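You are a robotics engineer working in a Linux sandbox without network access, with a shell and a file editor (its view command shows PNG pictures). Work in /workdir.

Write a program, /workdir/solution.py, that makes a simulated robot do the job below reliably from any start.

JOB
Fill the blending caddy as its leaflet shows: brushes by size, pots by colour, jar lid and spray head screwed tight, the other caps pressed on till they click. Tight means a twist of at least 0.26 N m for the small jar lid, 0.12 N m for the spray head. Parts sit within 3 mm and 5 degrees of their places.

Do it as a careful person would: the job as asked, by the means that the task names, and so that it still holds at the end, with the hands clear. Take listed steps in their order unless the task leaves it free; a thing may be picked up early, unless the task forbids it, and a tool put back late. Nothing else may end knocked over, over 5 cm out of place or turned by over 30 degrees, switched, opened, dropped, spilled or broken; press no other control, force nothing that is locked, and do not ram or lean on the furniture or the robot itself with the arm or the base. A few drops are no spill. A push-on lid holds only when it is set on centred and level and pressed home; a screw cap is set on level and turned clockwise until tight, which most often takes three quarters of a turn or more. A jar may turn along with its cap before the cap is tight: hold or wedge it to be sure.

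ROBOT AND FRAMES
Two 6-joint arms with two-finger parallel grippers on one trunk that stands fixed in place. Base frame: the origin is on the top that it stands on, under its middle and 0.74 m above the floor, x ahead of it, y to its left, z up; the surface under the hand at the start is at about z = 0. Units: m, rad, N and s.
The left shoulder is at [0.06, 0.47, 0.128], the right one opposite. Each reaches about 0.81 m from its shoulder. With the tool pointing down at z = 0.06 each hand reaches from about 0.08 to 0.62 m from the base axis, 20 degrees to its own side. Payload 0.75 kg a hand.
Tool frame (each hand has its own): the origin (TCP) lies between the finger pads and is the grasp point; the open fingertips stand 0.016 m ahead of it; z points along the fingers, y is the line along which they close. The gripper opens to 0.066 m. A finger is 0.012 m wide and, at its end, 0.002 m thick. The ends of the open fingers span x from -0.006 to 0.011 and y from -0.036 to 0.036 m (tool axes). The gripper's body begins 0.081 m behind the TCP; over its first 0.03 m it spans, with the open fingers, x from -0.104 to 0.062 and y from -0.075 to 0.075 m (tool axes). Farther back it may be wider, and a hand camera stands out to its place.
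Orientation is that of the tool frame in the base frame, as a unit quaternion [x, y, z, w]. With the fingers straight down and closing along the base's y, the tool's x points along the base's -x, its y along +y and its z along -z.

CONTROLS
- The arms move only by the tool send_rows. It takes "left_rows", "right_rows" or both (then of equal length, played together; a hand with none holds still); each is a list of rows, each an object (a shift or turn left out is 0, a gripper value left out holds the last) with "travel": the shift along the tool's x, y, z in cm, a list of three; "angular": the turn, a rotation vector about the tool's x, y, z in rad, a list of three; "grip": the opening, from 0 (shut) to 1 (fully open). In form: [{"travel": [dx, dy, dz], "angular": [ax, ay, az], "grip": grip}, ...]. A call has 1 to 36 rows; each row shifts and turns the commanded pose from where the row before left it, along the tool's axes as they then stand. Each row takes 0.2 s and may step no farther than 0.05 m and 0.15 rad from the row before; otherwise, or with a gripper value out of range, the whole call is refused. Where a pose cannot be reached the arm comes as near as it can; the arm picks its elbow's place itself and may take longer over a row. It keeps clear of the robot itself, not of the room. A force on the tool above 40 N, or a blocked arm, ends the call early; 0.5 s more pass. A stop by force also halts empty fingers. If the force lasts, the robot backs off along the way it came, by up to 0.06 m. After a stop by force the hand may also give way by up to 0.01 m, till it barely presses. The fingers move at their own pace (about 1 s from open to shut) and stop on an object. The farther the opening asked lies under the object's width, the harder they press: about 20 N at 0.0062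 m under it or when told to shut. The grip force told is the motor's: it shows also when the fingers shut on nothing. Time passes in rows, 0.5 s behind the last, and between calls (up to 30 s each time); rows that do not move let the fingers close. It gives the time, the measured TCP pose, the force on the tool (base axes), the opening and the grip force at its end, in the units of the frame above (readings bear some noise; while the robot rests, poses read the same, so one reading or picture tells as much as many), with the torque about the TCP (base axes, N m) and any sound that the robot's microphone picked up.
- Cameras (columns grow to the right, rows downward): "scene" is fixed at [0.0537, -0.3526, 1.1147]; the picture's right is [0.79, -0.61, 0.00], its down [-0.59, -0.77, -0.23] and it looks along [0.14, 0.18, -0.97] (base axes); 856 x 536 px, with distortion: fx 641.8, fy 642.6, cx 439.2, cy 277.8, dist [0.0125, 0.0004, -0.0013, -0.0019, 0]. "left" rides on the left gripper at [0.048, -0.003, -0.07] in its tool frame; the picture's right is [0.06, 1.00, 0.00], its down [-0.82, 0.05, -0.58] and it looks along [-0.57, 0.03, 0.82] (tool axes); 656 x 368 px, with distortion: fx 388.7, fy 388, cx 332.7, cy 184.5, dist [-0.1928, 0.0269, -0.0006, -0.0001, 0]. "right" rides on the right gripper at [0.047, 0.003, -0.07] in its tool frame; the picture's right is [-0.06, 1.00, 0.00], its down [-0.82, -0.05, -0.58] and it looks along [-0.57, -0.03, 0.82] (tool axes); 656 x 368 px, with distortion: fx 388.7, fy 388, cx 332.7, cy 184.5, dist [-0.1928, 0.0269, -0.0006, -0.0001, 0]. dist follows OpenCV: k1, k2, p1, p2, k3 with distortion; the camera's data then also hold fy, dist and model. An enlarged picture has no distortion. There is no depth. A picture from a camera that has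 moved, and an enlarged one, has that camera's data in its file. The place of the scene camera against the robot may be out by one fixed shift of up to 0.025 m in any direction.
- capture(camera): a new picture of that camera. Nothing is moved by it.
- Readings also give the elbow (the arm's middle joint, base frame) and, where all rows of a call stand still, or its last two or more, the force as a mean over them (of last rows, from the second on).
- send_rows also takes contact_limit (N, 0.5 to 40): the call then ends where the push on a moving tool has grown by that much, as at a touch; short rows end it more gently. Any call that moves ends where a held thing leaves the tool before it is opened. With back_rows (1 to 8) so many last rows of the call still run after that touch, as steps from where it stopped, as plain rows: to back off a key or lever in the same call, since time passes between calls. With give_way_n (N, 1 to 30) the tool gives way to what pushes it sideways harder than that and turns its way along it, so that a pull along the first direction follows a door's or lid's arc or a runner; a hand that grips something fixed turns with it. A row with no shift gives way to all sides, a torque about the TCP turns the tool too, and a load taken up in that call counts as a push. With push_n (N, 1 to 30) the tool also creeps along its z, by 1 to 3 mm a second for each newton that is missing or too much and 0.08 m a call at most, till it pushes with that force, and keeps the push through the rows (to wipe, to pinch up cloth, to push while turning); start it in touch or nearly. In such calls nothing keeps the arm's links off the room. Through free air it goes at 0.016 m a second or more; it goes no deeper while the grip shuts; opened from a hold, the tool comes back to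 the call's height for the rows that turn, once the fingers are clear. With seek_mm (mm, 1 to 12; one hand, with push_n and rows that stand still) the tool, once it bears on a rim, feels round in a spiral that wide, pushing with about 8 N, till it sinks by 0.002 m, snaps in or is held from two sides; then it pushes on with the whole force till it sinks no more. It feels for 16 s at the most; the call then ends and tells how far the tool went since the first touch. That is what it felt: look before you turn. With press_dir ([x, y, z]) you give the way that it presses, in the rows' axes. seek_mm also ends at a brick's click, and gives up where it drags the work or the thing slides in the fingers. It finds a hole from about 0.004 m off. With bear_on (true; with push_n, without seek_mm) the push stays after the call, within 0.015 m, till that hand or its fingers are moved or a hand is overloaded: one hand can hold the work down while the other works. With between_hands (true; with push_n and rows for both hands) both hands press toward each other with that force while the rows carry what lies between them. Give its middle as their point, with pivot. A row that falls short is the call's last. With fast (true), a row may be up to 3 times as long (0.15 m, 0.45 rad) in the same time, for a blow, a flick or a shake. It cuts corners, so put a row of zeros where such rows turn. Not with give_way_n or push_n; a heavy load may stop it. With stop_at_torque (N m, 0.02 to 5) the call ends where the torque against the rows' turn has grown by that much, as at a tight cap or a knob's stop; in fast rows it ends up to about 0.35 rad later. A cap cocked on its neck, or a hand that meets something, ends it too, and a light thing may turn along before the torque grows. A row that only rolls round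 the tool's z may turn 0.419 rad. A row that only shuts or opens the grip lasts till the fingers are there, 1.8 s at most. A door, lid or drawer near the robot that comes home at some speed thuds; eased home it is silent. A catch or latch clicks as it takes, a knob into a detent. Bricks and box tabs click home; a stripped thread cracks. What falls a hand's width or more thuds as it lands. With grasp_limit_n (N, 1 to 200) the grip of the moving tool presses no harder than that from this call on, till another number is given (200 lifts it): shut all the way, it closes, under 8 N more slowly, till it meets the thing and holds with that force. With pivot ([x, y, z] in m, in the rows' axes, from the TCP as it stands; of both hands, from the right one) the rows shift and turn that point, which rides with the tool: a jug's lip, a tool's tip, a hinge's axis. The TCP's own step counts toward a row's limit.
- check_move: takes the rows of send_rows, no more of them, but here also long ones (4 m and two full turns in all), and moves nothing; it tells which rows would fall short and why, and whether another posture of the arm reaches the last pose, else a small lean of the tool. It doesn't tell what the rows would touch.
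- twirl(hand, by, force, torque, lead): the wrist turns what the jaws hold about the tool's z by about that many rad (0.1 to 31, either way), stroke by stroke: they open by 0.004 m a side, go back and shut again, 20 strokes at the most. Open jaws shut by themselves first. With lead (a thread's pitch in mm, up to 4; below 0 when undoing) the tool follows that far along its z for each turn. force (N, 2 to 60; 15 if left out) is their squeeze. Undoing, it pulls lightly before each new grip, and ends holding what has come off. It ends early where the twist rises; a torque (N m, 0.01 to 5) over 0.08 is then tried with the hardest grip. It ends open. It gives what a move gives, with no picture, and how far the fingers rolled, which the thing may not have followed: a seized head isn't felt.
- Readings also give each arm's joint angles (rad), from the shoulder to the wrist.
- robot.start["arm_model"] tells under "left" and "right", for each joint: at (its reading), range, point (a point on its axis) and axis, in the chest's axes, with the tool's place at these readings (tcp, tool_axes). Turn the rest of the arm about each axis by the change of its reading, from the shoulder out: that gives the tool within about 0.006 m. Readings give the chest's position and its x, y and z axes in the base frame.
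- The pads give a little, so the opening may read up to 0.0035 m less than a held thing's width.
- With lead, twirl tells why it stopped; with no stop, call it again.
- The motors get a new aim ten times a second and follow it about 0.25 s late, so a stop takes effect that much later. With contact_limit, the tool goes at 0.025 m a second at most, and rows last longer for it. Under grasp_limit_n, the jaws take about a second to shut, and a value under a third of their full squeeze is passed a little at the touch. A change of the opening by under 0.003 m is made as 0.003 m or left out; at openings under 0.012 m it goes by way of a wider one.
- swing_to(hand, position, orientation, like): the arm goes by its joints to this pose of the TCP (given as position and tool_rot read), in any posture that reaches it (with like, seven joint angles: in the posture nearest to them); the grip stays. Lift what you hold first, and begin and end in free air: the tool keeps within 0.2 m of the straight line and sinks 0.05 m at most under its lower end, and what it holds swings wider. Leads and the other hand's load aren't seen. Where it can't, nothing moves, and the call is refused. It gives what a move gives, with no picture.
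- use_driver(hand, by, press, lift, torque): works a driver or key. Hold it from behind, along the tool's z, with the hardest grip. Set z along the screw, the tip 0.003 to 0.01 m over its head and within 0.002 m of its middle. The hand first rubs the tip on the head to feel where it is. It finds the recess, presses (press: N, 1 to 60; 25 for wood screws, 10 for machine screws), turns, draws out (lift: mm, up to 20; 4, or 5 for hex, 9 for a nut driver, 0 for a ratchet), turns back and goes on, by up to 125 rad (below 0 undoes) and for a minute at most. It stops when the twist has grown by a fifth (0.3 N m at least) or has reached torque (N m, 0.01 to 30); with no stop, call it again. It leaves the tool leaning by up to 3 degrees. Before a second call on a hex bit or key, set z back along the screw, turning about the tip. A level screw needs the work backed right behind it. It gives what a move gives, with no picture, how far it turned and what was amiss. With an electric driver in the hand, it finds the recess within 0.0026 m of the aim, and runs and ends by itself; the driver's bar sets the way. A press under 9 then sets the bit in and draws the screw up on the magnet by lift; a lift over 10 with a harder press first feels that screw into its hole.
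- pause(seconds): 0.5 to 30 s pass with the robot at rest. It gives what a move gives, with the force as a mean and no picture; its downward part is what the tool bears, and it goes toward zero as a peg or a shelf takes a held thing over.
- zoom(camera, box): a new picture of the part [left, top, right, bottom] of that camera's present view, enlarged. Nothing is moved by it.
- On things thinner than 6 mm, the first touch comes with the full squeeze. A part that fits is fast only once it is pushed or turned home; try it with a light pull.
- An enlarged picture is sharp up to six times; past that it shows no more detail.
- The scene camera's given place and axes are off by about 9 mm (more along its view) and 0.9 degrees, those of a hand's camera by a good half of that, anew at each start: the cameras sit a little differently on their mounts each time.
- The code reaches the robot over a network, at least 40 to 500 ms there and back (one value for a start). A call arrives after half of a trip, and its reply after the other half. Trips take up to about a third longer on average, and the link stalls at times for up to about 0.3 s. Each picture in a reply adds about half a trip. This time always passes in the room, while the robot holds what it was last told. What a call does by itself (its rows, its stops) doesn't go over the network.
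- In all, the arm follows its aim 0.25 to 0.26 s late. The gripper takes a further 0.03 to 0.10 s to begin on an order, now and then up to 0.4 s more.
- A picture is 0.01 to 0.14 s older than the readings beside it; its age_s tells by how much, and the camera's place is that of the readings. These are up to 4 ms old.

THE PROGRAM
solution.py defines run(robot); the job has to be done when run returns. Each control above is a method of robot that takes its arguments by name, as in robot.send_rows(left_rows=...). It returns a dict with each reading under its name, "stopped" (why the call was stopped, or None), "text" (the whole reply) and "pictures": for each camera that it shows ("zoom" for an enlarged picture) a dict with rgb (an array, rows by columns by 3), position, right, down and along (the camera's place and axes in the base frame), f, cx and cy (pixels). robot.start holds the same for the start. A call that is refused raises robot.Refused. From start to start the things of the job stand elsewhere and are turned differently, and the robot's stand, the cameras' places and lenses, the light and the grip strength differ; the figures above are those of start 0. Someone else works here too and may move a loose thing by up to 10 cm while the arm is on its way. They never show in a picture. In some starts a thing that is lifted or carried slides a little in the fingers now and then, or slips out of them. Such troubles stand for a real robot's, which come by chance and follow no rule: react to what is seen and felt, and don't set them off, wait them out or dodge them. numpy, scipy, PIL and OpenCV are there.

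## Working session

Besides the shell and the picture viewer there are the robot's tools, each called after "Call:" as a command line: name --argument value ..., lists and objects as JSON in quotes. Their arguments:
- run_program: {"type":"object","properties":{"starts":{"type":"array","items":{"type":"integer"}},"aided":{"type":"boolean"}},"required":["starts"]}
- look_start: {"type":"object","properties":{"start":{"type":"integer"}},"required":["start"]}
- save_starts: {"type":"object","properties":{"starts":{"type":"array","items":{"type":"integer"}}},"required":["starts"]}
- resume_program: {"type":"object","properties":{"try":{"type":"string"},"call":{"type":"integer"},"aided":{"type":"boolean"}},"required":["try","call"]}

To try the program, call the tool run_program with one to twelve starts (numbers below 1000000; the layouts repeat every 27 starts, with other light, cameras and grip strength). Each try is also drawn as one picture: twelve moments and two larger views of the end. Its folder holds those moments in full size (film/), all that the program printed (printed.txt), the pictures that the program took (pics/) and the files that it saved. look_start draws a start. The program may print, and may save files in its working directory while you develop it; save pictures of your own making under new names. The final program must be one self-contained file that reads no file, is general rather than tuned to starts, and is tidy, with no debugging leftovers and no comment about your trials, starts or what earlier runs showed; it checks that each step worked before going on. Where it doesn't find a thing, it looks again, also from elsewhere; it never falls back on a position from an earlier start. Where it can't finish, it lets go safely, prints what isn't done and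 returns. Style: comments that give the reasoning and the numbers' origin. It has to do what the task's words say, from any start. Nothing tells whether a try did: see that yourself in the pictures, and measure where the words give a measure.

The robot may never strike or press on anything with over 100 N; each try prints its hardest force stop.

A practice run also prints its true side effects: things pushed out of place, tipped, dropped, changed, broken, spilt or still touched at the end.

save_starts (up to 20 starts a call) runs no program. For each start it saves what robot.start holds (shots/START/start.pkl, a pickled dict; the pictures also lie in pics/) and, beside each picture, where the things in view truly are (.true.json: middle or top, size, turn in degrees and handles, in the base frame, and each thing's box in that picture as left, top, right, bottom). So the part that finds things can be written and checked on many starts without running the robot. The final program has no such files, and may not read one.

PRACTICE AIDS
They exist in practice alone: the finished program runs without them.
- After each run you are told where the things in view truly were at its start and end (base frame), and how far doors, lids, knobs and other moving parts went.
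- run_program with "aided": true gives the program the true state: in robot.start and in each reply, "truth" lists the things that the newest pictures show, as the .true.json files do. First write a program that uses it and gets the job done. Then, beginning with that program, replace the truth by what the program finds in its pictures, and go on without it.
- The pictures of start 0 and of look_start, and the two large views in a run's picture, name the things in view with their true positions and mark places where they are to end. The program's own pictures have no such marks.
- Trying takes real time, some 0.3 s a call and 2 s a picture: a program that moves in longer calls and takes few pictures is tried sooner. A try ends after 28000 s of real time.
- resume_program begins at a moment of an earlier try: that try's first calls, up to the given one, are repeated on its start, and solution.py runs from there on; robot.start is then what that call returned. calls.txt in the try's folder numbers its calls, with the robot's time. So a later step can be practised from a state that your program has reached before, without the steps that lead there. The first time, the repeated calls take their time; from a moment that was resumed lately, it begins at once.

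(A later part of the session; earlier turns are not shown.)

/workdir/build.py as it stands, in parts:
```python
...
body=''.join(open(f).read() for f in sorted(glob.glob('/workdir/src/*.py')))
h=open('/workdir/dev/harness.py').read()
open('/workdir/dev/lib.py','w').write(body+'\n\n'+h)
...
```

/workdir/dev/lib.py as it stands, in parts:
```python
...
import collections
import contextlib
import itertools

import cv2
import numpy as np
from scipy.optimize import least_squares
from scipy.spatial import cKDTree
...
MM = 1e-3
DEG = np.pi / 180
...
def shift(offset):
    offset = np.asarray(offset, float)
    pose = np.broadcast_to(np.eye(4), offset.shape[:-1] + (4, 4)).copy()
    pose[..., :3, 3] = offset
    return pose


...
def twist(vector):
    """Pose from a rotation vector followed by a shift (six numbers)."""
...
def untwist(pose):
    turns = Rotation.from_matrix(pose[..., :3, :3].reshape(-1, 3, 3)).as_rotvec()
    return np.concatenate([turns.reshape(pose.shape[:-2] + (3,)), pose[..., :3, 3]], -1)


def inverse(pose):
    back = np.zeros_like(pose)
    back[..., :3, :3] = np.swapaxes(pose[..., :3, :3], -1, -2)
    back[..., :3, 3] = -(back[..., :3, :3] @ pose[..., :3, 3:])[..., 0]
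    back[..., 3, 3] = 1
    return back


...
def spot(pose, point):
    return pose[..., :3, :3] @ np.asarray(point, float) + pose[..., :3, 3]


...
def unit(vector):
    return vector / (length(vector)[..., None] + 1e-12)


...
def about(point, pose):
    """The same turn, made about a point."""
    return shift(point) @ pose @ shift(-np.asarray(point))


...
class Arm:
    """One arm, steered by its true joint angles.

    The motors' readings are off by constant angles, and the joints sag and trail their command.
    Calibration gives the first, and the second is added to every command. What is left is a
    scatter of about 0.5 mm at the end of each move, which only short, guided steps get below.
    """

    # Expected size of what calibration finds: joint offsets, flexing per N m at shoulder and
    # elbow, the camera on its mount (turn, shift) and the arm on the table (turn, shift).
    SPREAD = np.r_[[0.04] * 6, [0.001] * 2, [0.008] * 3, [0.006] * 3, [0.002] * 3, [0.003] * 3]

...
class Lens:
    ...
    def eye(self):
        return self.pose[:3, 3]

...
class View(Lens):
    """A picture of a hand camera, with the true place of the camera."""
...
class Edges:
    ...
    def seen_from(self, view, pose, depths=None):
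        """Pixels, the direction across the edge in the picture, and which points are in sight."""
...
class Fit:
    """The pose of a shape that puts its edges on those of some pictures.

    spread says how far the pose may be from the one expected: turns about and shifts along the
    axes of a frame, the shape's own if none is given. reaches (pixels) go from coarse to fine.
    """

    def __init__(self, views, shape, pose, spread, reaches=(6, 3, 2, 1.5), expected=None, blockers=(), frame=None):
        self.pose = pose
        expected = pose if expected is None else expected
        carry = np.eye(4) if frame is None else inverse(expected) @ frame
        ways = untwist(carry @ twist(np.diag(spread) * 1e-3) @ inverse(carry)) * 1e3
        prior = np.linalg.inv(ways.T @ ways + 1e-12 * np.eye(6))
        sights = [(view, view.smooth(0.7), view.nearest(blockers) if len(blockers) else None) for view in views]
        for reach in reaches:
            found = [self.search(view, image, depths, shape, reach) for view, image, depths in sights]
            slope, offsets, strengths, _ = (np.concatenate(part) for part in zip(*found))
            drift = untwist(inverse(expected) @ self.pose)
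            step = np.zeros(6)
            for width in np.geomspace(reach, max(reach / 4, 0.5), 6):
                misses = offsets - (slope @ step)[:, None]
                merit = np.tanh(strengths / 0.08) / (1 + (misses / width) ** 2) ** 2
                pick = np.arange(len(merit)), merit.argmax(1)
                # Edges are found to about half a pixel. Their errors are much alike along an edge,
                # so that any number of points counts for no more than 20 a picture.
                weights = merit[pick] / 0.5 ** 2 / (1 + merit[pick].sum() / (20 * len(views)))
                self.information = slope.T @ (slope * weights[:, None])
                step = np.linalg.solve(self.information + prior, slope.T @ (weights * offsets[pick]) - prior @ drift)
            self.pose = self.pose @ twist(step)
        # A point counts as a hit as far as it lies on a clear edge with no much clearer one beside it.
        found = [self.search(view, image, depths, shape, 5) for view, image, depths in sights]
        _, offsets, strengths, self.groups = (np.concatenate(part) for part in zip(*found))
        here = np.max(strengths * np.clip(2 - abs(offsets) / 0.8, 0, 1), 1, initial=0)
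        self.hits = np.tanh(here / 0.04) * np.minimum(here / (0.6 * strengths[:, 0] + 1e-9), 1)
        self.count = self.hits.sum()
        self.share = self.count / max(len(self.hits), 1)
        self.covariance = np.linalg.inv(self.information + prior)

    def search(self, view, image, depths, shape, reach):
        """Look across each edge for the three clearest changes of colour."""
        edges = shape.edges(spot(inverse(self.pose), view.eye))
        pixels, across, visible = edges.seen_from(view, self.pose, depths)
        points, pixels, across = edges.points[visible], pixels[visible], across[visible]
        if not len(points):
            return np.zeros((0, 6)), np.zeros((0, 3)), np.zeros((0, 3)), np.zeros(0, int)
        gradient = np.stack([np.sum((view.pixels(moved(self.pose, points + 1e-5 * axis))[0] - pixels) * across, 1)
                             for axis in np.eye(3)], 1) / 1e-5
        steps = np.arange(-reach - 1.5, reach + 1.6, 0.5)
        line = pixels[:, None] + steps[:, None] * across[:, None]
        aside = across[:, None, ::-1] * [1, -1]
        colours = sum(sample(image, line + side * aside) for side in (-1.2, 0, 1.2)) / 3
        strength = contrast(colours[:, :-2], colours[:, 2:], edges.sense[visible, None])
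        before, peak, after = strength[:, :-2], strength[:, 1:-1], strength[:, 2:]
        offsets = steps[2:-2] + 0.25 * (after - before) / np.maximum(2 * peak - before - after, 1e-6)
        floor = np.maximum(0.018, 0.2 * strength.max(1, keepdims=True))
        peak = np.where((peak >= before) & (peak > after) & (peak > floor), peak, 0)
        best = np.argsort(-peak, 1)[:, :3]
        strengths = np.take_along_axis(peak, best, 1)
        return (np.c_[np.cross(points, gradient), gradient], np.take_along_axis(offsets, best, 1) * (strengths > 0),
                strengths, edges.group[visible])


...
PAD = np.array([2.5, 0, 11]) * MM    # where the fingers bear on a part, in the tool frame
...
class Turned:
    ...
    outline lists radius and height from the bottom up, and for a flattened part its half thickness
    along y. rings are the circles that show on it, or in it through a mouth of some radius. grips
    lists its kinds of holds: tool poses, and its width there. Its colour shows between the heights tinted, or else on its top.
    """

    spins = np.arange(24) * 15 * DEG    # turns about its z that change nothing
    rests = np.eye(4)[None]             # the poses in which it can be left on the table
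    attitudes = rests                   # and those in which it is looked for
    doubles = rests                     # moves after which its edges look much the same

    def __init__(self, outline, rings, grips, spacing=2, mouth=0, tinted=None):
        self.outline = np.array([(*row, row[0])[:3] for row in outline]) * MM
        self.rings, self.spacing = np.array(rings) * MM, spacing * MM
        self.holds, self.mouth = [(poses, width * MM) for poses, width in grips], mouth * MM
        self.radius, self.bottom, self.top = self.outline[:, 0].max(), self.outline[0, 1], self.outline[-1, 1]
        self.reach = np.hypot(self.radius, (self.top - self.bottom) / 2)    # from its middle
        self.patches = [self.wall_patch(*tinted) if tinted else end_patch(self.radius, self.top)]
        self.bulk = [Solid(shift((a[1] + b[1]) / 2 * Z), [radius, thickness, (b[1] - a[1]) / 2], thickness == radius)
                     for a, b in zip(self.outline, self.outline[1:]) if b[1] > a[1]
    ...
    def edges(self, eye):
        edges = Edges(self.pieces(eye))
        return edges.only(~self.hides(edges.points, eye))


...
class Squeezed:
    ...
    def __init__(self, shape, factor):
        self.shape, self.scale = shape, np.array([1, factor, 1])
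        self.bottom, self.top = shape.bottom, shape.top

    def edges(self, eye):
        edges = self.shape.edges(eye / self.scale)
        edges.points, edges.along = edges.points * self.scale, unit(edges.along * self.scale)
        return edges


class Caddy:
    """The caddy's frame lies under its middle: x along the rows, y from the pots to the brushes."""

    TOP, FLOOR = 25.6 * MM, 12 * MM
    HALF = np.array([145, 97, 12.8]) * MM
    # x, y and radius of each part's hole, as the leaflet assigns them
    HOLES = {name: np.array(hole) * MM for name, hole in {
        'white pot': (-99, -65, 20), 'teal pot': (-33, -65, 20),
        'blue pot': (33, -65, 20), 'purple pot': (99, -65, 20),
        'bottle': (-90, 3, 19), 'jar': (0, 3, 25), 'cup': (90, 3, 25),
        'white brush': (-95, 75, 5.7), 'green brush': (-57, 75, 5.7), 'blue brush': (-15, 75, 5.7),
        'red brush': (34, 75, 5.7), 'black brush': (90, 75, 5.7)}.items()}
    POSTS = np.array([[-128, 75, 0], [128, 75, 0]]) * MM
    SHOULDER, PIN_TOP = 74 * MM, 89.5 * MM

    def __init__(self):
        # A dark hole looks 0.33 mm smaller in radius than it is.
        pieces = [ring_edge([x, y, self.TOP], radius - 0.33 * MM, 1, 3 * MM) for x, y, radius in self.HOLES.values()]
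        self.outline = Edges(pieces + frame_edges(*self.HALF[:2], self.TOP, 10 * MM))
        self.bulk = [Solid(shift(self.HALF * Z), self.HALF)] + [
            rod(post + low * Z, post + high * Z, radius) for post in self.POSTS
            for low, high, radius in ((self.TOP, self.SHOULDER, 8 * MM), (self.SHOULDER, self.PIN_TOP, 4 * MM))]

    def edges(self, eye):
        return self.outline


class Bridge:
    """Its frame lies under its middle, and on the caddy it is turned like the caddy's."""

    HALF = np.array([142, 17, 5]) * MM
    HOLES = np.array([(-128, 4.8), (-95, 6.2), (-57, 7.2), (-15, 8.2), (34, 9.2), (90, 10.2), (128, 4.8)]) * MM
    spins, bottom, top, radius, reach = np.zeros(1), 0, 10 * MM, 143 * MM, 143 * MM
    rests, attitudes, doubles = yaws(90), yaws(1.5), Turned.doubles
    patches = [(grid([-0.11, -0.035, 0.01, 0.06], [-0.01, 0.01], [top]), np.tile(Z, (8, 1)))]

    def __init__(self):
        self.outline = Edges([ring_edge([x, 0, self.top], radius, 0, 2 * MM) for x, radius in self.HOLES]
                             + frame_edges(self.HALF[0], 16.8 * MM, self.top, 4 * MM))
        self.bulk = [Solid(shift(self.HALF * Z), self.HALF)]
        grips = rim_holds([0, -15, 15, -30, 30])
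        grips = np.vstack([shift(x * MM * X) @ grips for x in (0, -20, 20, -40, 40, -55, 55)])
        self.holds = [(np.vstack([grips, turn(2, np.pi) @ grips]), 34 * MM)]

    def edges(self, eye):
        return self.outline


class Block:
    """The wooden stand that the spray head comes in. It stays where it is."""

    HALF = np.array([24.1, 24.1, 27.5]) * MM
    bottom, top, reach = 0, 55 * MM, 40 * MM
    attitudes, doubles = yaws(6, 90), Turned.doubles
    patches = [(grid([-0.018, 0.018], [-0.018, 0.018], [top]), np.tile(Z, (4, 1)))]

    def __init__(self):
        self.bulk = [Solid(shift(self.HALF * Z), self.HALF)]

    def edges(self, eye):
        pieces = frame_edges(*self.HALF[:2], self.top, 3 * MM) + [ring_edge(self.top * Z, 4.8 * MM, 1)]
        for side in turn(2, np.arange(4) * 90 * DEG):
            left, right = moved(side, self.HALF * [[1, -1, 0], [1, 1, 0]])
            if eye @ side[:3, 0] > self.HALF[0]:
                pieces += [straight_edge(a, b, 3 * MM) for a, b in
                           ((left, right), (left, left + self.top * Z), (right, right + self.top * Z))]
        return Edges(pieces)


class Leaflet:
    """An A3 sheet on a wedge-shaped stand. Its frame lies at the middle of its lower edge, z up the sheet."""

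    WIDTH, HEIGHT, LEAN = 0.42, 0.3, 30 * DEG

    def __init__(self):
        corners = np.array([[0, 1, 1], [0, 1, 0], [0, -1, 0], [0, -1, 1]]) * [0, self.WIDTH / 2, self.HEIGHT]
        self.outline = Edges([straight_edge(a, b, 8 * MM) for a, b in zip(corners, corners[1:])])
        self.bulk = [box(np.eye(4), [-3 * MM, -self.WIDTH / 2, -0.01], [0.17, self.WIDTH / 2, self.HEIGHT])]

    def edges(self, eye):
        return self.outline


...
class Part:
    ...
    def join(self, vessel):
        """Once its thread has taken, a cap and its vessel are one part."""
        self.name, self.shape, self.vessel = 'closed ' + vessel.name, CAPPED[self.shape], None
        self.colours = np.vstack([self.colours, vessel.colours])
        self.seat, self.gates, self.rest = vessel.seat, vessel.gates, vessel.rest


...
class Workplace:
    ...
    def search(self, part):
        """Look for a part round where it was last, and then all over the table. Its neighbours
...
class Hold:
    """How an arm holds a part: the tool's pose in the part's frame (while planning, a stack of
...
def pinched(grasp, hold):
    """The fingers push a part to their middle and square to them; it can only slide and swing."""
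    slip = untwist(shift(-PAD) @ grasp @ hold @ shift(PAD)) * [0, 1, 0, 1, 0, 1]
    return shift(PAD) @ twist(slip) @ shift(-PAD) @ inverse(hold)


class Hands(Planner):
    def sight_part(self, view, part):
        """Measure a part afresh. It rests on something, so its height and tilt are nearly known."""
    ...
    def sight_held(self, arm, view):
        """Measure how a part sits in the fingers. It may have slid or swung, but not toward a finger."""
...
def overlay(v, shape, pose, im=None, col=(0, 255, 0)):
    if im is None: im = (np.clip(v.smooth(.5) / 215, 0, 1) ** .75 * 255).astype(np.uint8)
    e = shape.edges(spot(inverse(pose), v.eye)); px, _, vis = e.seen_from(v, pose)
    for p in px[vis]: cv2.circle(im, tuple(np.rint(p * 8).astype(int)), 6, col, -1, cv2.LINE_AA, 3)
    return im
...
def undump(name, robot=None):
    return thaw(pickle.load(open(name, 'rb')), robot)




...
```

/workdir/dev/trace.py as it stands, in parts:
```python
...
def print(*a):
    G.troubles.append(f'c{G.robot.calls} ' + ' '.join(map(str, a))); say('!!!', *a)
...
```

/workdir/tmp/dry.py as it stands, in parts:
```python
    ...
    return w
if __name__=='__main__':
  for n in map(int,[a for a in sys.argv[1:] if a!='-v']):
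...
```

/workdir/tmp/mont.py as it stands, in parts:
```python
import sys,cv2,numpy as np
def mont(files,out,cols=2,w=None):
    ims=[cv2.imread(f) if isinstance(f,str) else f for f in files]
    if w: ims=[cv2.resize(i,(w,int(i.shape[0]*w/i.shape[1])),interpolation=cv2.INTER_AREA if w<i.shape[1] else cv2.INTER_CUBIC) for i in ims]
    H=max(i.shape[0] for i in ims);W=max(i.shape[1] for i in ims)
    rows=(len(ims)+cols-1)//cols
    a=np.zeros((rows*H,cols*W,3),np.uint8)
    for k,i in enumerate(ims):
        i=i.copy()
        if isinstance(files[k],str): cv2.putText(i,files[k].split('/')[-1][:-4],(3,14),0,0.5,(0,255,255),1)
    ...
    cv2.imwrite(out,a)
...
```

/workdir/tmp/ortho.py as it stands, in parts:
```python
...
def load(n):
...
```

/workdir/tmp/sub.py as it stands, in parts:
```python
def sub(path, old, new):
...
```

```bash
cd /workdir && cat src/65_relief.py | sed -n 1,175p | grep -n "def \|class " ; sed -n '/^def resting_freedom/,/^def matches/p' src/65_relief.py; ls runs/046_start0 | head -30; grep -n "brush" runs/046_start0/log.txt | head; cat tmp/lg.sh
```

```text
1:class Relief:
12:    def __init__(self, views, low, high):
27:    def fused(self, height):
38:    def level(self, index):
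47:    def votes(self, shape, attitude, window):
62:    def guesses(self, shape, attitudes, allowed, count):
76:    def beside(self, solids, height, margin=3 * MM):
81:    def wall(self, beyond):
87:    def clutter(self, known):
95:def corners_of(shape, pose):
99:def best_views(views, shape, pose, count):
107:def resting_freedom(shape, pose):
113:def patch_colours(views, patch, poses):
124:def likeness(views, part, poses):
135:def merit_of(fit, views, part):
141:def matches(views, part, guesses, blockers):
156:def overlap(solids, others):
161:def find_leaflet(views, low, high):
def resting_freedom(shape, pose):
    """The frame and the spread for fitting a thing that rests on something."""
    tilt = 0.002 if pose[2, 2] > 0.99 else 0.02
    return shift(spot(pose, (shape.bottom + shape.top) / 2 * Z)), [tilt, tilt, 1.5 * MM / shape.reach, 3 * MM, 3 * MM, 1.2 * MM]


def patch_colours(views, patch, poses):
    """For each pose, the colours that pictures show on a patch, and how well they show it."""
    points, facing = moved(poses, patch[0]), patch[1] @ np.swapaxes(poses[..., :3, :3], -1, -2)
    colours, shown = [], []
    for view in views:
        pixels = view.pixels(points)[0]
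        colours.append(np.log(sample(view.rgb, pixels) / view.arm.white + 0.03))
        shown.append(view.shows(pixels) * np.clip(np.sum(unit(view.eye - points) * facing, -1) / 0.3 - 0.4, 0, 1))
    return np.concatenate(colours, -2), np.concatenate(shown, -1)


def likeness(views, part, poses):
    """From 1 down to 0, how well the colours suit a part at each pose. Hue varies far less than brightness."""
    total = 1
    for patch, colour in zip(part.shape.patches, part.colours):
        colours, shown = patch_colours(views, patch, poses)
        off = colours - colour
        suits = 1 / (1 + (off.mean(-1) / 0.6) ** 2 + (off.std(-1) / (0.06 + 0.25 * colour.std())) ** 2)
        total = total * (np.sum(suits * shown, -1) + 1) / (np.sum(shown, -1) + 2)
    return total


def merit_of(fit, views, part):
    """The share of a part's edges that are there, times the likeness of its colours. It is 0.3 to
    0.9 for the part itself, and as a rule under 0.25 for anything but another of the parts."""
    return fit.share * likeness(views, part, fit.pose) ** (1 / len(part.colours))


def matches(views, part, guesses, blockers):
c0096_part.jpg
c0104_held.jpg
c0118_part.jpg
c0126_held.jpg
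c0139_part.jpg
c0147_held.jpg
c0166_seated.jpg
c0169_part.jpg
c0179_held.jpg
c0201_held.jpg
c0231_seated.jpg
calls.txt
film
film.png
kept.pkl
log.txt
pics
printed.txt
raw.txt
solution.py
w137.pkl
w166.pkl
w249.pkl
w93.pkl
21:c166 t401 == black brush
22:c166 t401  take black brush right lean -55 head 180 w 17.4 gap 7.0 at (235.4 -562.8 23.9)
25:c178 t434  insert black brush ease 1.0
36:c231 t502 !!! Trouble: the black brush is not seen in its seat.
37:c231 t502 search black brush
38:c249 t547  found {'black brush': '(128.9 158.9 2.3)'}
39:c249 t547 == black brush
40:c249 t547 !!! Trouble: neither hand can get at the black brush.
41:c249 t547 == black brush
42:c249 t547 !!! Trouble: neither hand can get at the black brush.
#!/bin/bash
# compact view of a log: lg.sh RUN [from-call [to-call]]
awk -v a=${2:-0} -v b=${3:-99999} '{c=substr($1,2)+0; if(c>=a&&c<=b) print}' /workdir/runs/$1/log.txt | sed 's/ t[0-9]* / /; s/   */ /g; s/the \(left\|right\) tool went.*//' | grep -v '^c[0-9]* ==' | grep -v 'insert' | awk '{printf "%s%s", ($2=="take"||$2=="!!!"?"\n":" |"), ($2=="take"||$2=="!!!"?$0:substr($0,index($0,$2)))}' | sed 's/descend touch/d/g; s/turned ([^)]*)//g; s/merit /m/g; s/in hand/ih/g; s/seat moved//g; s/side ([^)]*)//g; s/clicked before //g; s/  */ /g; s/BLOCKED/B/g'; echo
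```

```bash
cd /workdir && sed -n 21,36p runs/046_start0/log.txt; python3 tmp/mont.py tmp/m.png 2 656 runs/046_start0/c0169_part.jpg runs/046_start0/c0179_held.jpg runs/046_start0/pics/179_right.png runs/046_start0/c0201_held.jpg; ls runs/046_start0/pics | tail -30 | head -12
```

```text
c166 t401 == black brush
c166 t401  take black brush right lean -55 head 180 w 17.4 gap 7.0 at (235.4 -562.8 23.9)
c169 t412   sight 95/118 merit 0.43 moved (-12.6 1.2 -3.1) turned (0.1 0.7 -0.1)
c175 t421   held w 16.3 off (-0.0 0.0 0.6) ease 0.4
c178 t434  insert black brush ease 1.0
c179 t434   in hand 58/85 slip (1.4 2.7 0.2) (3.0 -0.3 -3.0) w 16.3
c179 t434   caddy 27/28 seat moved (-0.6 0.2 -0.0)
c190 t449   descend touch 76 -> 62.6 side (0.0 -0.3)
c199 t461   descend touch 18 -> 16.3 side (-2.3 -1.2) BLOCKED
c201 t464   in hand 53/91 slip (-2.7 7.2 -0.3) (0.8 0.7 10.2) w 16.3
c201 t464   caddy 39/42 seat moved (-0.4 -0.4 -0.1)
c212 t478   descend touch 76 -> 63.6 side (-0.2 0.8)
c228 t498   descend touch 18 -> -5.0 side (-0.4 0.6)
c230 t502     ['heard: thud']
c231 t502   seated 21/61 merit 0.10 off (0.1 -1.7 -0.2) (0.9 0.3 -0.1)
c231 t502 !!! Trouble: the black brush is not seen in its seat.
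179_right.json
179_right.png
199_right.json
199_right.png
203_right.json
203_right.png
214_right.json
214_right.png
237_right.json
237_right.png
268_right.json
268_right.png
```

View /workdir/tmp/m.png

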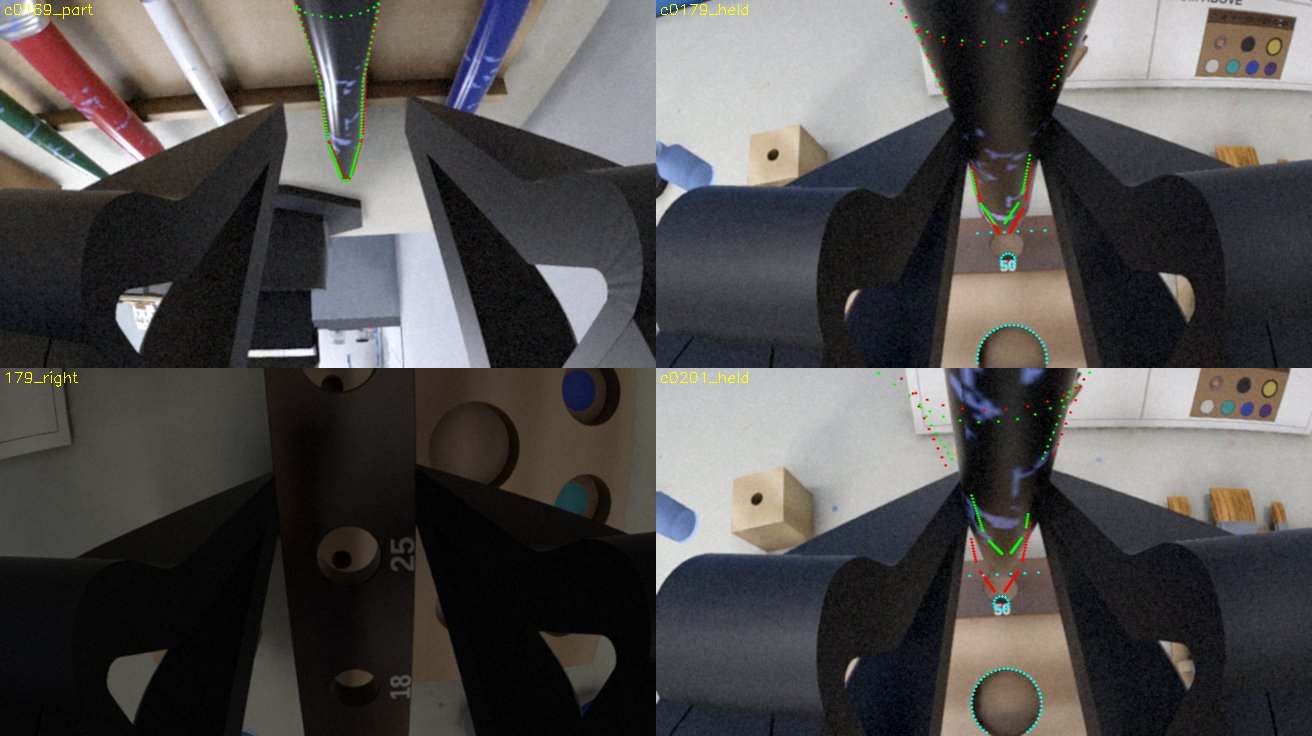

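```bash
cd /workdir && for s in 1 2 3; do awk '/== black brush/{p=1} /== cup/{p=0} p' runs/046_start$s/log.txt | grep -v "==\|insert\|caddy" | sed 's/^c[0-9]* t[0-9]* *//; s/descend touch/d/; s/merit /m/; s/side//' | awk '{printf "%s%s", ($1=="take"?"\n":" | "), $0}'; echo; done
python3 - <<'E'
import pickle,os
K=pickle.load(open('/workdir/runs/046_start1/kept.pkl','rb'))
print(len(K), len([f for f in os.listdir('/workdir/runs/046_start1/pics') if f.endswith('png')]))
k=[k for k in K if k['held']=='black brush'][0]
print(k['call'], [t for t in k['truth'] if 'rush' in t['name']][:2], [t['name'] for t in k['truth']])
E
sed -n 100,106p runs/046_start1/calls.txt | cut -c1-150
```

```text
take black brush right lean -75 head 180 w 17.4 gap 7.0 at (232.0 -592.7 24.4) | sight 86/94 m0.54 moved (-0.2 -0.0 0.2) turned (-0.1 0.3 -0.1) | held w 18.0 off (0.3 -0.0 -0.3) ease 1.0 | in hand 78/84 slip (-0.0 0.2 0.1) (-1.0 0.5 -1.2) w 18.0 | d 76 -> 64.7  (0.1 -0.9) | d 18 -> -1.3  (0.6 0.1) | seated 62/79 m0.29 off (0.1 -0.8 -0.4) (-0.7 -0.3 -0.1)
take red brush right lean -75 head 160 w 15.6 gap 7.0 at (210.8 -490.5 23.9) | sight 79/93 m0.49 moved (-0.0 -0.6 -0.2) turned (0.0 -0.1 0.3) | held w 15.5 off (0.1 0.0 -1.4) ease 0.6 | in hand 77/81 slip (0.1 -0.2 0.2) (-0.7 0.5 -0.0) w 15.5 | d 76 -> 64.8  (0.1 0.3) | d 18 -> -1.2  (0.4 0.2) | seated 56/72 m0.38 off (-0.7 -1.3 -0.4) (-0.6 -0.1 -0.1)
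take blue brush right lean 55 head -20 w 13.6 gap 7.0 at (243.1 -644.4 22.1) | sight 93/116 m0.54 moved (-1.7 0.7 -2.0) turned (-0.0 -1.6 -0.3) | held w 12.9 off (0.0 0.0 -0.6) ease 1.0 | in hand 35/43 slip (0.5 2.4 -0.3) (0.6 0.5 0.8) w 12.9 | d 76 -> 64.8  (0.5 -0.1) | d 18 -> -2.1  (0.5 0.4) | seated 87/118 m0.56 off (-1.8 0.5 -2.2) (0.6 0.4 -1.1)
take green brush right lean -75 head -170 w 11.8 gap 7.0 at (199.2 -438.4 22.0) | sight 91/96 m0.54 moved (-1.9 -0.7 -1.6) turned (0.0 -0.1 0.2) | held w 10.9 off (0.3 0.0 -0.5) ease 0.5 | in hand 70/74 slip (-0.0 -0.6 -0.1) (0.0 0.3 0.2) w 10.9 | d 76 -> 62.9  (-0.2 -0.4) | d 18 -> -2.7  (-0.4 -0.6) | seated 54/69 m0.35 off (1.6 -1.2 -0.8) (-1.4 -0.8 0.0)
take white brush right lean -55 head 150 w 10.2 gap 7.0 at (220.1 -539.4 20.9) | sight 93/96 m0.61 moved (0.9 -0.6 -0.7) turned (0.1 -0.3 0.3) | held w 9.0 off (-1.1 -0.0 -2.1) ease 0.7 | in hand 44/58 slip (0.1 -0.8 -0.1) (-0.9 0.6 0.6) w 9.0 | d 76 -> 62.9  (-0.1 0.5) | d 18 -> 13.1  (-0.7 -1.5) BLOCKED | in hand 49/59 slip (-0.1 -0.6 0.1) (-1.0 -0.1 1.9) w 9.0 | d 76 -> 61.1  (0.5 -1.6) | d 18 -> -2.8  (0.0 -0.3) | seated 56/68 m0.43 off (0.9 1.4 0.2) (0.2 -0.2 -0.0)

take black brush right lean -75 head 150 w 17.4 gap 7.0 at (259.4 -522.3 24.0) | sight 82/96 m0.40 moved (0.9 -0.5 0.7) turned (0.1 0.9 0.2) | held w 17.3 off (-0.1 -0.0 -0.2) ease 1.0 | in hand 81/105 slip (0.4 0.6 -0.4) (-9.0 -0.0 4.8) w 17.3 | d 76 -> 62.8  (-0.3 -0.9) | d 18 -> -3.5  (0.2 -0.2) | seated 53/66 m0.29 off (-0.3 -1.8 -0.5) (0.2 0.2 -0.9)
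take red brush right lean -75 head 160 w 15.6 gap 7.0 at (254.8 -418.7 23.9) | sight 78/97 m0.43 moved (1.7 0.2 -0.2) turned (0.1 0.4 0.2) | held w 15.1 off (-0.1 0.0 -2.0) ease 1.0 | in hand 83/96 slip (0.4 0.9 0.1) (-9.3 -0.2 3.0) w 15.1 | d 76 -> 62.8  (-0.1 -0.0) | d 18 -> -5.0  (0.1 -0.5) | seated 63/77 m0.44 off (-0.8 -2.9 -0.7) (-1.6 0.5 0.6)
take blue brush right lean -75 head 150 w 13.6 gap 7.0 at (263.7 -575.6 21.8) | sight 88/97 m0.49 moved (0.6 0.4 1.1) turned (-0.0 0.4 0.4) | held w 12.7 off (-0.4 0.0 -0.6) ease 0.7 | in hand 80/84 slip (0.0 -0.8 0.1) (0.1 -0.2 1.1) w 12.7 | d 76 -> 63.5  (0.1 -0.2) | d 18 -> 0.8  (0.1 0.1) | seated 64/83 m0.38 off (0.4 -2.6 -0.7) (-1.9 -0.9 0.4)
take green brush right lean -65 head 170 w 11.8 gap 7.0 at (252.2 -365.4 22.0) | sight 93/102 m0.51 moved (-7.9 -1.1 -5.0) turned (0.1 -0.9 0.5) | held w 10.5 off (0.4 -0.0 -0.8) ease 0.8 | in hand 62/82 slip (0.2 2.3 0.2) (-3.7 -0.1 -2.8) w 10.3 | d 76 -> 61.9  (0.1 -0.5) | d 18 -> -4.1  (0.4 0.3) | seated 55/63 m0.38 off (1.0 3.0 -0.1) (-1.8 -0.5 0.0)
take white brush right lean -65 head 160 w 10.2 gap 7.0 at (256.7 -468.1 20.6) | sight 91/96 m0.61 moved (1.6 -0.1 -0.6) turned (0.0 -0.4 0.4) | held w 8.6 off (0.4 -0.0 0.2) ease 0.7 | in hand 56/86 slip (0.2 -0.2 0.2) (-9.4 -0.2 5.2) w 8.6 | d 76 -> 61.8  (-0.1 -0.2) | d 18 -> -4.4  (-0.3 -0.1) | seated 48/78 m0.32 off (1.7 2.4 0.5) (0.5 -0.0 0.0)

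take black brush right lean -75 head 150 w 17.4 gap 7.0 at (206.1 -521.2 23.9) | sight 93/101 m0.52 moved (-1.1 -0.5 0.1) turned (0.0 0.2 0.1) | held w 17.4 off (-0.0 0.0 -1.8) ease 1.0 | in hand 73/93 slip (-0.5 0.3 -0.1) (0.5 0.2 -1.7) w 17.4 | d 76 -> 64.1  (0.2 0.5) | d 18 -> -1.2  (0.4 -0.1) | seated 57/65 m0.34 off (-1.2 -1.3 -0.6) (-0.4 -0.1 -0.9)
take red brush right lean -75 head 160 w 15.6 gap 7.0 at (208.3 -416.8 24.0) | sight 91/101 m0.50 moved (0.1 -0.3 -0.1) turned (0.1 0.1 0.3) | held w 15.1 off (0.9 0.0 0.2) ease 1.0 | in hand 81/90 slip (0.0 0.4 0.3) (-0.5 0.1 -0.4) w 15.1 | d 76 -> 63.2  (0.3 0.8) | d 18 -> -0.8  (0.6 -0.1) | seated 69/82 m0.44 off (-0.9 -2.4 -0.4) (-0.4 0.1 0.2)
take blue brush right lean -75 head 150 w 13.6 gap 7.0 at (205.4 -574.4 21.9) | sight 94/100 m0.58 moved (0.7 0.2 1.1) turned (-0.0 0.3 0.3) | held w 12.7 off (0.3 0.0 -1.6) ease 1.0 | in hand 81/88 slip (0.1 -0.3 0.1) (-1.1 0.1 1.2) w 12.7 | d 76 -> 64.6  (0.0 -0.2) | d 18 -> -0.9  (0.2 0.3) | seated 74/89 m0.45 off (-2.0 -3.0 -0.9) (-0.8 0.5 0.1)
take green brush right lean -55 head 160 w 11.8 gap 7.0 at (208.2 -363.9 21.3) | sight 100/107 m0.51 moved (-0.4 -0.3 -0.7) turned (0.0 0.3 -0.0) | held w 10.7 off (0.8 0.0 0.5) ease 1.0 | in hand 63/84 slip (0.0 -0.1 -0.0) (-0.7 0.2 -0.9) w 10.7 | d 76 -> 64.0  (0.0 -0.7) | d 18 -> -2.2  (0.7 0.6) | seated 57/64 m0.39 off (-0.3 0.9 0.4) (0.8 1.4 -0.0)
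take white brush right lean -65 head 160 w 10.2 gap 7.0 at (206.0 -466.9 19.3) | sight 100/103 m0.62 moved (0.9 -0.0 0.8) turned (0.0 0.1 0.2) | held w 8.6 off (0.1 -0.0 0.9) ease 1.0 | in hand 65/79 slip (-0.1 -0.5 -0.1) (0.3 0.2 0.1) w 8.6 | d 76 -> 64.3  (0.4 -0.3) | d 18 -> -1.0  (-0.2 0.0) | seated 62/81 m0.40 off (0.8 2.2 0.4) (0.2 -1.0 -0.0)
101 146
180 [{'name': 'brush bridge', 'centre': [0.371, -0.169, 0.079], 'size': [0.284, 0.034, 0.01], 'yaw': -90.0, 'tilt': 0, 'foot_top_z': [0.074, 0.084]}, {'name': 'white blending brush', 'centre': [0.32, -0.521, 0.018], 'size': [0.013, 0.01, 0.207], 'yaw': 101.0, 'tilt': 91, 'foot_top_z': [0.012, 0.025]}] ['blending caddy', 'white paint pot', 'teal paint pot', 'blue paint pot', 'purple paint pot', 'small mist bottle', 'small retarder jar', 'rinse cup', 'brush bridge', 'white blending brush', 'green blending brush', 'blue blending brush', 'red blending brush', 'black blending brush', 'white pot lid', 'teal pot lid']
100 245.9 s send_rows
101 246.8 s send_rows
102 247.7 s send_rows
103 248.6 s send_rows
104 249.7 s send_rows
105 251.2 s send_rows
106 259.3 s send_rows
```

```bash
cd /workdir && cp -r src tmp/src_c9a && cp dev/lib.py tmp/lib_old.py && cd tmp && cat > e1.py <<'E'
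from sub import sub
sub('src/30_view.py', '''    axes of a frame, the shape's own if none is given. reaches (pixels) go from coarse to fine.
    """
''', '''    axes of a frame, the shape's own if none is given. reaches (pixels) go from coarse to fine.
    A round part may look thicker or thinner than it is by its slack, as the light falls. That
    growth is fitted too, or it would be taken for a shift along the line of sight.
    """
''')
sub('src/30_view.py', '''        self.pose = pose
        expected = pose if''', '''        self.pose, self.growth = pose, 0
        expected = pose if''')
sub('src/30_view.py', '''        prior = np.linalg.inv(ways.T @ ways + 1e-12 * np.eye(6))
''', '''        prior = np.linalg.inv(block_diag(ways.T @ ways, shape.slack ** 2) + 1e-12 * np.eye(7))
''')
sub('src/30_view.py', '''            drift = untwist(inverse(expected) @ self.pose)
            step = np.zeros(6)
''', '''            drift = np.r_[untwist(inverse(expected) @ self.pose), self.growth]
            step = np.zeros(7)
''')
sub('src/30_view.py', '''            self.pose = self.pose @ twist(step)
''', '''            self.pose, self.growth = self.pose @ twist(step[:6]), self.growth + step[6]
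''')
sub('src/30_view.py', '''        self.covariance = np.linalg.inv(self.information + prior)
''', '''        self.covariance = np.linalg.inv(self.information + prior)[:6, :6]
''')
sub('src/30_view.py', '''        pixels, across, visible = edges.seen_from(view, self.pose, depths)
        points, pixels, across = edges.points[visible], pixels[visible], across[visible]
        if not len(points):
            return np.zeros((0, 6)),''', '''        outward = unit(edges.points * [1, 1, 0])
        edges.points = edges.points + self.growth * outward
        pixels, across, visible = edges.seen_from(view, self.pose, depths)
        points, pixels, across = edges.points[visible], pixels[visible], across[visible]
        if not len(points):
            return np.zeros((0, 7)),''')
sub('src/30_view.py', '''        return (np.c_[np.cross(points, gradient), gradient], np.take_along_axis(offsets, best, 1) * (strengths > 0),
                strengths, edges.group[visible])''', '''        slope = np.c_[np.cross(points, gradient), gradient, np.sum(gradient * outward[visible], 1)]
        return slope, np.take_along_axis(offsets, best, 1) * (strengths > 0), strengths, edges.group[visible]''')
sub('src/10_head.py', 'from scipy.optimize', 'from scipy.linalg import block_diag\nfrom scipy.optimize')
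sub('src/30_view.py', '''        edges = shape.edges(spot(inverse(self.pose), view.eye))
        outward''', '''        edges = copy.copy(shape.edges(spot(inverse(self.pose), view.eye)))
        outward''')
sub('src/10_head.py', 'import contextlib\n', 'import contextlib\nimport copy\n')
sub('src/40_shapes.py', '''    doubles = rests                     # moves after which its edges look much the same
''', '''    doubles = rests                     # moves after which its edges look much the same
    slack = 0.3 * MM                    # how much its radius may seem to be off
''')
sub('src/40_shapes.py', "        self.bottom, self.top = shape.bottom, shape.top\n", "        self.bottom, self.top, self.slack = shape.bottom, shape.top, shape.slack\n")
sub('src/40_shapes.py', "    TOP, FLOOR = 25.6 * MM, 12 * MM\n", "    TOP, FLOOR, slack = 25.6 * MM, 12 * MM, 0\n")
sub('src/40_shapes.py', "spins, bottom, top, radius, reach = np.zeros(1), 0, 10 * MM, 143 * MM, 143 * MM", "spins, bottom, top, radius, reach, slack = np.zeros(1), 0, 10 * MM, 143 * MM, 143 * MM, 0")
sub('src/40_shapes.py', "bottom, top, reach = 0, 55 * MM, 40 * MM", "bottom, top, reach, slack = 0, 55 * MM, 40 * MM, 0")
sub('src/40_shapes.py', "WIDTH, HEIGHT, LEAN = 0.42, 0.3, 30 * DEG", "WIDTH, HEIGHT, LEAN, slack = 0.42, 0.3, 30 * DEG, 0")
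E
cat sub.py; python3 e1.py; cd ..; python3 build.py dev/trace.py; grep -n "\.groups\|\.hits\|\.information\|\.group" src/*.py | grep -v 30_view
cat > tmp/evfit.py <<'E'
"""offline: close look + first in-hand fit of each directly installed part, against truth"""
import sys, os, re, glob, json, importlib
sys.path[:0] = ['/workdir/dev', '/workdir/tmp']
L = importlib.import_module(os.environ.get('LIB', 'lib')); globals().update(vars(L)); __name__ = '__main__'
NAMES = {'bridge': 'brush bridge', 'cup': 'rinse cup', 'jar': 'small retarder jar', 'bottle': 'small mist bottle'}
def tname(n): return NAMES.get(n) or (n.replace('brush', 'blending brush') if 'brush' in n else n.replace(' pot', ' paint pot') if 'pot' in n else n.replace(' lid', ' pot lid'))
def mm(v): return '(' + ' '.join(f'{x * 1e3:5.1f}' for x in np.ravel(v)) + ')'
def cases(run, only=None):
    d = f'/workdir/runs/{run}'; K = pickle.load(open(d + '/kept.pkl', 'rb'))
    pics = sorted(glob.glob(d + '/pics/*.png'), key=lambda p: int(os.path.basename(p).split('_')[0]))[-len(K):]
    for k, p in zip(K, pics): k['pic'] = p
    log = open(d + '/log.txt').read().split('\n')
    for i, l in enumerate(log):
        m = re.match(r'c(\d+) t\d+ == (.*)', l)
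        if not m or (only and not re.search(only, m[2])): continue
        c, name = int(m[1]), m[2]
        seg = list(itertools.takewhile(lambda s: '==' not in s, log[i + 1:]))
        ks = [k for k in K if k['call'] > c][:2]
        s = [re.search(r'sight.*moved \((.*)\) turned \((.*)\)', x) for x in seg]; s = [x for x in s if x]
        if not s or len(ks) < 2 or ks[1]['held'] != name: continue
        w = undump(d + f'/w{c}.pkl'); part = w.parts[name]
        yield w, part, ks, np.array(s[0][1].split(), float) * MM, np.array(s[0][2].split(), float) * DEG, [x for x in seg if 'take' in x][0]
def view_of(w, k):
    arm = getattr(w, k['arm']); j = json.load(open(k['pic'][:-4] + '.json')); j['rgb'] = cv2.imread(k['pic'])[:, :, ::-1]
    arm.readings, arm.opening = k['readings'], k['opening']; return arm, View(j, arm)
def truth(k, name):
    t = [t for t in k['truth'] if t['name'] == tname(name)]
    return np.array(t[0]['centre']) if t else np.full(3, np.nan)
if __name__ == '__main__' and sys.argv[0].endswith('evfit.py'):
    E = []
    for run in sys.argv[2:]:
        for w, part, (k0, k1), mv, tn, take in cases(run, sys.argv[1]):
            mid = (part.shape.top + part.shape.bottom) / 2 * Z
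            prior = part.pose; old = shift(mv) @ about(prior[:3, 3], twist(np.r_[tn, 0, 0, 0])) @ prior
            arm, v = view_of(w, k0)
            try: new = w.sight_part(v, part)
            except Trouble: print(run, part.name, 'LOST'); continue
            arm, v1 = view_of(w, k1); arm.held = part; part.pose = None
            width = float(re.search(r' w ([\d.]+)', take)[1]) * MM; arm.hold = Hold(arm, None, width, 0)
            # the hand would have gone to the new pose: the error of that pose moves into the grasp
            spin = np.eye(4)
            first = k1['first']; tool0 = old @ inverse(first) if len(part.shape.spins) <= 2 else None
            if tool0 is not None:
                arm.first_grasp = pinched(inverse(tool0) @ new, inverse(first))
            else: arm.first_grasp = first
            arm.grasp = arm.first_grasp; w.sight_held(arm, v1)
            d = untwist(shift(-PAD) @ arm.grasp @ inverse(arm.first_grasp) @ shift(PAD))
            t0, t1 = truth(k0, part.name), truth(k1, part.name)
            e = [spot(prior, mid) - t0, spot(new, mid) - t0, spot(v1.tool @ arm.first_grasp, mid) - t1, spot(v1.tool @ arm.grasp, mid) - t1]; E.append(e)
            print(run[-2:], f'{part.name:12s}', re.search(r'lean (\S+)', take)[1].rjust(3), 'survey', mm(e[0]), 'close', mm(e[1]), 'first', mm(e[2]), 'held', mm(e[3]), f'swing {d[1] / DEG:4.1f}')
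    E = np.array(E); print('mean', mm(np.nanmean(E, 0)), '\nstd ', mm(np.nanstd(E, 0)))
E
cd tmp; export OMP_NUM_THREADS=1; (LIB=lib_old python3 evfit.py brush 046_start{0,1,2,3} > o1.txt 2>&1 &) ; python3 evfit.py brush 046_start{0,1,2,3}; sleep 3; cat o1.txt
```

```text
def sub(path, old, new):
    path='/workdir/'+path; s=open(path).read()
    assert s.count(old)==1, (path, old, s.count(old))
    open(path,'w').write(s.replace(old,new))
t0 black brush  -55 survey ( -1.2   1.6   0.7) close ( -4.3   2.2   0.5) first (  1.0   2.8  -3.9) held (  0.9   2.2  -4.2) swing -0.9
t1 black brush  -75 survey (  4.1   2.2   0.1) close (  2.3   1.6  -0.1) first (  2.6   2.9  -1.5) held (  2.2   2.5  -1.8) swing -0.4
t1 red brush    -75 survey (  2.3   1.7  -0.2) close (  2.1   1.6  -0.3) first (  1.1   2.8   0.1) held (  0.6   2.5  -0.5) swing -0.2
t1 blue brush    55 survey (  4.6   2.1  -1.0) close (  3.1   2.1  -0.3) first (  0.5   1.8  -1.3) held (  0.8   2.1  -2.1) swing  2.5
t1 green brush  -75 survey (  1.8   1.5   0.6) close (  1.5   1.3   0.3) first (  0.1   2.7  -0.5) held (  0.5   2.4  -0.5) swing -0.3
t1 white brush  -55 survey (  2.4   2.5   1.2) close (  2.9   2.2   0.9) first (  0.1   2.9   1.0) held ( -0.5   2.5   0.1) swing -0.8
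t2 black brush  -75 survey ( -7.2  -1.3   1.0) close ( -7.7  -1.3   0.6) first ( -5.8  -1.0  -2.3) held ( -5.9  -0.8  -2.5) swing  0.0
t2 red brush    -75 survey ( -6.6  -2.0  -0.1) close ( -6.8  -1.2  -0.6) first ( -5.1  -1.1  -2.1) held ( -4.0  -1.4 -10.1) swing  0.4
t2 blue brush   -75 survey ( -5.7  -1.5  -0.0) close ( -5.3  -0.6   0.1) first ( -5.7  -0.5   0.7) held ( -5.7  -0.3   0.7) swing -0.4
t2 green brush  -65 survey ( -6.2  -1.1   0.4) close ( -6.9  -0.5  -0.1) first ( -4.0  -1.5  -1.7) held ( -5.2  -1.2 -10.8) swing  2.9
t2 white brush  -65 survey ( -5.9  -0.7   1.4) close ( -5.1  -0.3   1.0) first ( -5.1  -0.7  -0.3) held ( -5.3  -0.5  -0.4) swing -1.7
t3 black brush  -75 survey ( -8.5  -0.6  -0.4) close (-10.5  -0.9  -0.5) first ( -7.7  -0.3  -3.1) held ( -8.2  -0.2  -2.2) swing -0.1
t3 red brush    -75 survey ( -9.0  -0.6  -0.6) close ( -9.9  -0.3  -0.8) first ( -9.2   0.3  -2.1) held ( -9.4   0.2  -1.6) swing  0.0
t3 blue brush   -75 survey ( -7.9  -0.5  -0.2) close ( -7.5   0.1  -0.0) first ( -9.5   1.0  -0.1) held ( -9.8   1.0  -0.9) swing -0.1
t3 green brush  -55 survey ( -9.1  -0.0  -0.0) close ( -8.7  -0.1  -0.4) first ( -8.4   0.2  -1.1) held ( -9.0   0.2  -1.3) swing -0.2
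t3 white brush  -65 survey ( -9.5  -0.2   0.4) close ( -9.4  -0.1   0.5) first ( -9.5   0.6  -1.8) held ( -9.3   0.4  -1.4) swing -0.6
mean ( -3.8   0.2   0.2  -4.4   0.4   0.0  -4.1   0.8  -1.2  -4.2   0.7  -2.5) 
std  (  5.0   1.4   0.6   4.8   1.2   0.5   4.2   1.6   1.3   4.2   1.4   3.2)
t0 black brush  -55 survey ( -1.2   1.6   0.7) close (-13.8   2.5  -3.7) first (  5.5   2.8 -13.4) held (  4.2   3.0 -12.6) swing -0.5
t1 black brush  -75 survey (  4.1   2.2   0.1) close (  3.9   2.0  -0.4) first (  2.8   2.9   0.2) held (  1.3   2.4  -0.5) swing  0.2
t1 red brush    -75 survey (  2.3   1.7  -0.2) close (  2.1   1.6  -0.2) first (  1.0   2.9   0.2) held (  0.7   2.5  -0.5) swing -0.2
t1 blue brush    55 survey (  4.6   2.1  -1.0) close (  3.0   2.2  -0.1) first (  0.3   1.8  -1.3) held (  0.5   2.2  -2.3) swing  2.3
t1 green brush  -75 survey (  1.8   1.5   0.6) close ( -0.1   1.2  -0.9) first (  1.3   2.9  -2.1) held (  1.5   2.7  -2.1) swing -0.6
t1 white brush  -55 survey (  2.4   2.5   1.2) close (  3.2   2.4   1.1) first ( -0.1   3.0   1.3) held ( -0.5   2.5   0.3) swing -0.8
t2 black brush  -75 survey ( -7.2  -1.3   1.0) close ( -6.4  -1.4   0.0) first ( -5.3  -1.2  -0.9) held ( -3.2  -2.5 -10.9) swing  0.5
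t2 red brush    -75 survey ( -6.6  -2.0  -0.1) close ( -4.9  -1.3  -1.1) first ( -4.6  -1.3  -0.2) held ( -4.0  -1.3 -10.0) swing  0.9
t2 blue brush   -75 survey ( -5.7  -1.5  -0.0) close ( -5.1  -0.5   0.4) first ( -5.9  -0.4   1.0) held ( -5.0  -0.7   0.9) swing -0.8
t2 green brush  -65 survey ( -6.2  -1.1   0.4) close (-14.1  -1.3  -3.1) first ( -1.0  -2.1  -9.0) held ( -1.8  -2.0  -9.0) swing -1.1
t2 white brush  -65 survey ( -5.9  -0.7   1.4) close ( -4.3  -0.1   1.5) first ( -5.6  -0.5   0.5) held ( -4.6  -0.7  -8.9) swing -0.6
t3 black brush  -75 survey ( -8.5  -0.6  -0.4) close ( -9.6  -1.0  -0.7) first ( -7.6  -0.4  -2.2) held ( -9.0   0.3  -1.3) swing  0.3
t3 red brush    -75 survey ( -9.0  -0.6  -0.6) close ( -8.9  -0.3  -0.9) first ( -9.2   0.2  -1.1) held ( -9.7   0.3  -1.3) swing  0.4
t3 blue brush   -75 survey ( -7.9  -0.5  -0.2) close ( -7.1   0.3   0.5) first (-10.0   1.3   0.2) held ( -9.2   0.7  -1.2) swing -0.3
t3 green brush  -55 survey ( -9.1  -0.0  -0.0) close ( -9.5  -0.3  -1.3) first ( -7.7  -0.1  -1.9) held ( -8.7   0.1  -1.5) swing -0.2
t3 white brush  -65 survey ( -9.5  -0.2   0.4) close ( -8.6   0.0   1.0) first (-10.0   0.8  -1.0) held ( -9.9   0.6  -0.8) swing -0.5
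mean ( -3.8   0.2   0.2  -5.0   0.4  -0.5  -3.5   0.8  -1.9  -3.6   0.6  -3.9) 
std  (  5.0   1.4   0.6   5.7   1.4   1.3   4.8   1.7   3.7   4.5   1.7   4.5)
```

```bash
cd /workdir/tmp && cat > e2.py <<'E'
from evfit import *
ims=[]
F=[]
_i=Fit.__init__
def _n(self,*a,**k): _i(self,*a,**k); F.append(self)
Fit.__init__=_n
for w, part, (k0, k1), mv, tn, take in cases('046_start2', 'red brush|green brush'):
    arm, v = view_of(w, k1); arm.held = part; arm.hold = Hold(arm, None, .015, 0); arm.first_grasp = arm.grasp = k1['first']; F.clear()
    w.sight_held(arm, v)
    for f in F: print(part.name, f'{f.count:.0f}/{len(f.hits)} g {f.growth*1e3:.2f}', mm(untwist(inverse(v.tool @ k1['first']) @ f.pose)[3:]))
    im = overlay(v, part.shape, F[0].pose, None, (255,0,0)); im = overlay(v, part.shape, max(F,key=lambda f:f.count).pose, im)
    ims.append(cv2.resize(im[:, 170:490], None, fx=2, fy=2, interpolation=cv2.INTER_CUBIC))
cv2.imwrite('m.png', np.hstack(ims)[:,:,::-1])
E
OMP_NUM_THREADS=1 python3 e2.py
```

```text
red brush 74/83 g -0.08 (  1.1   0.8  -0.5)
red brush 81/94 g -0.08 (  0.1  -1.3  -6.9)
red brush 77/82 g -0.13 (  0.6  -0.1  -2.5)
red brush 82/96 g 0.19 ( -0.5  -3.1 -10.8)
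green brush 53/69 g 0.37 (  0.5   0.2   0.1)
green brush 61/84 g 0.03 (  0.3  -1.8  -5.1)
green brush 60/80 g 0.20 (  0.4  -1.1  -3.4)
green brush 60/80 g 0.11 ( -0.8  -4.1  -2.4)
```

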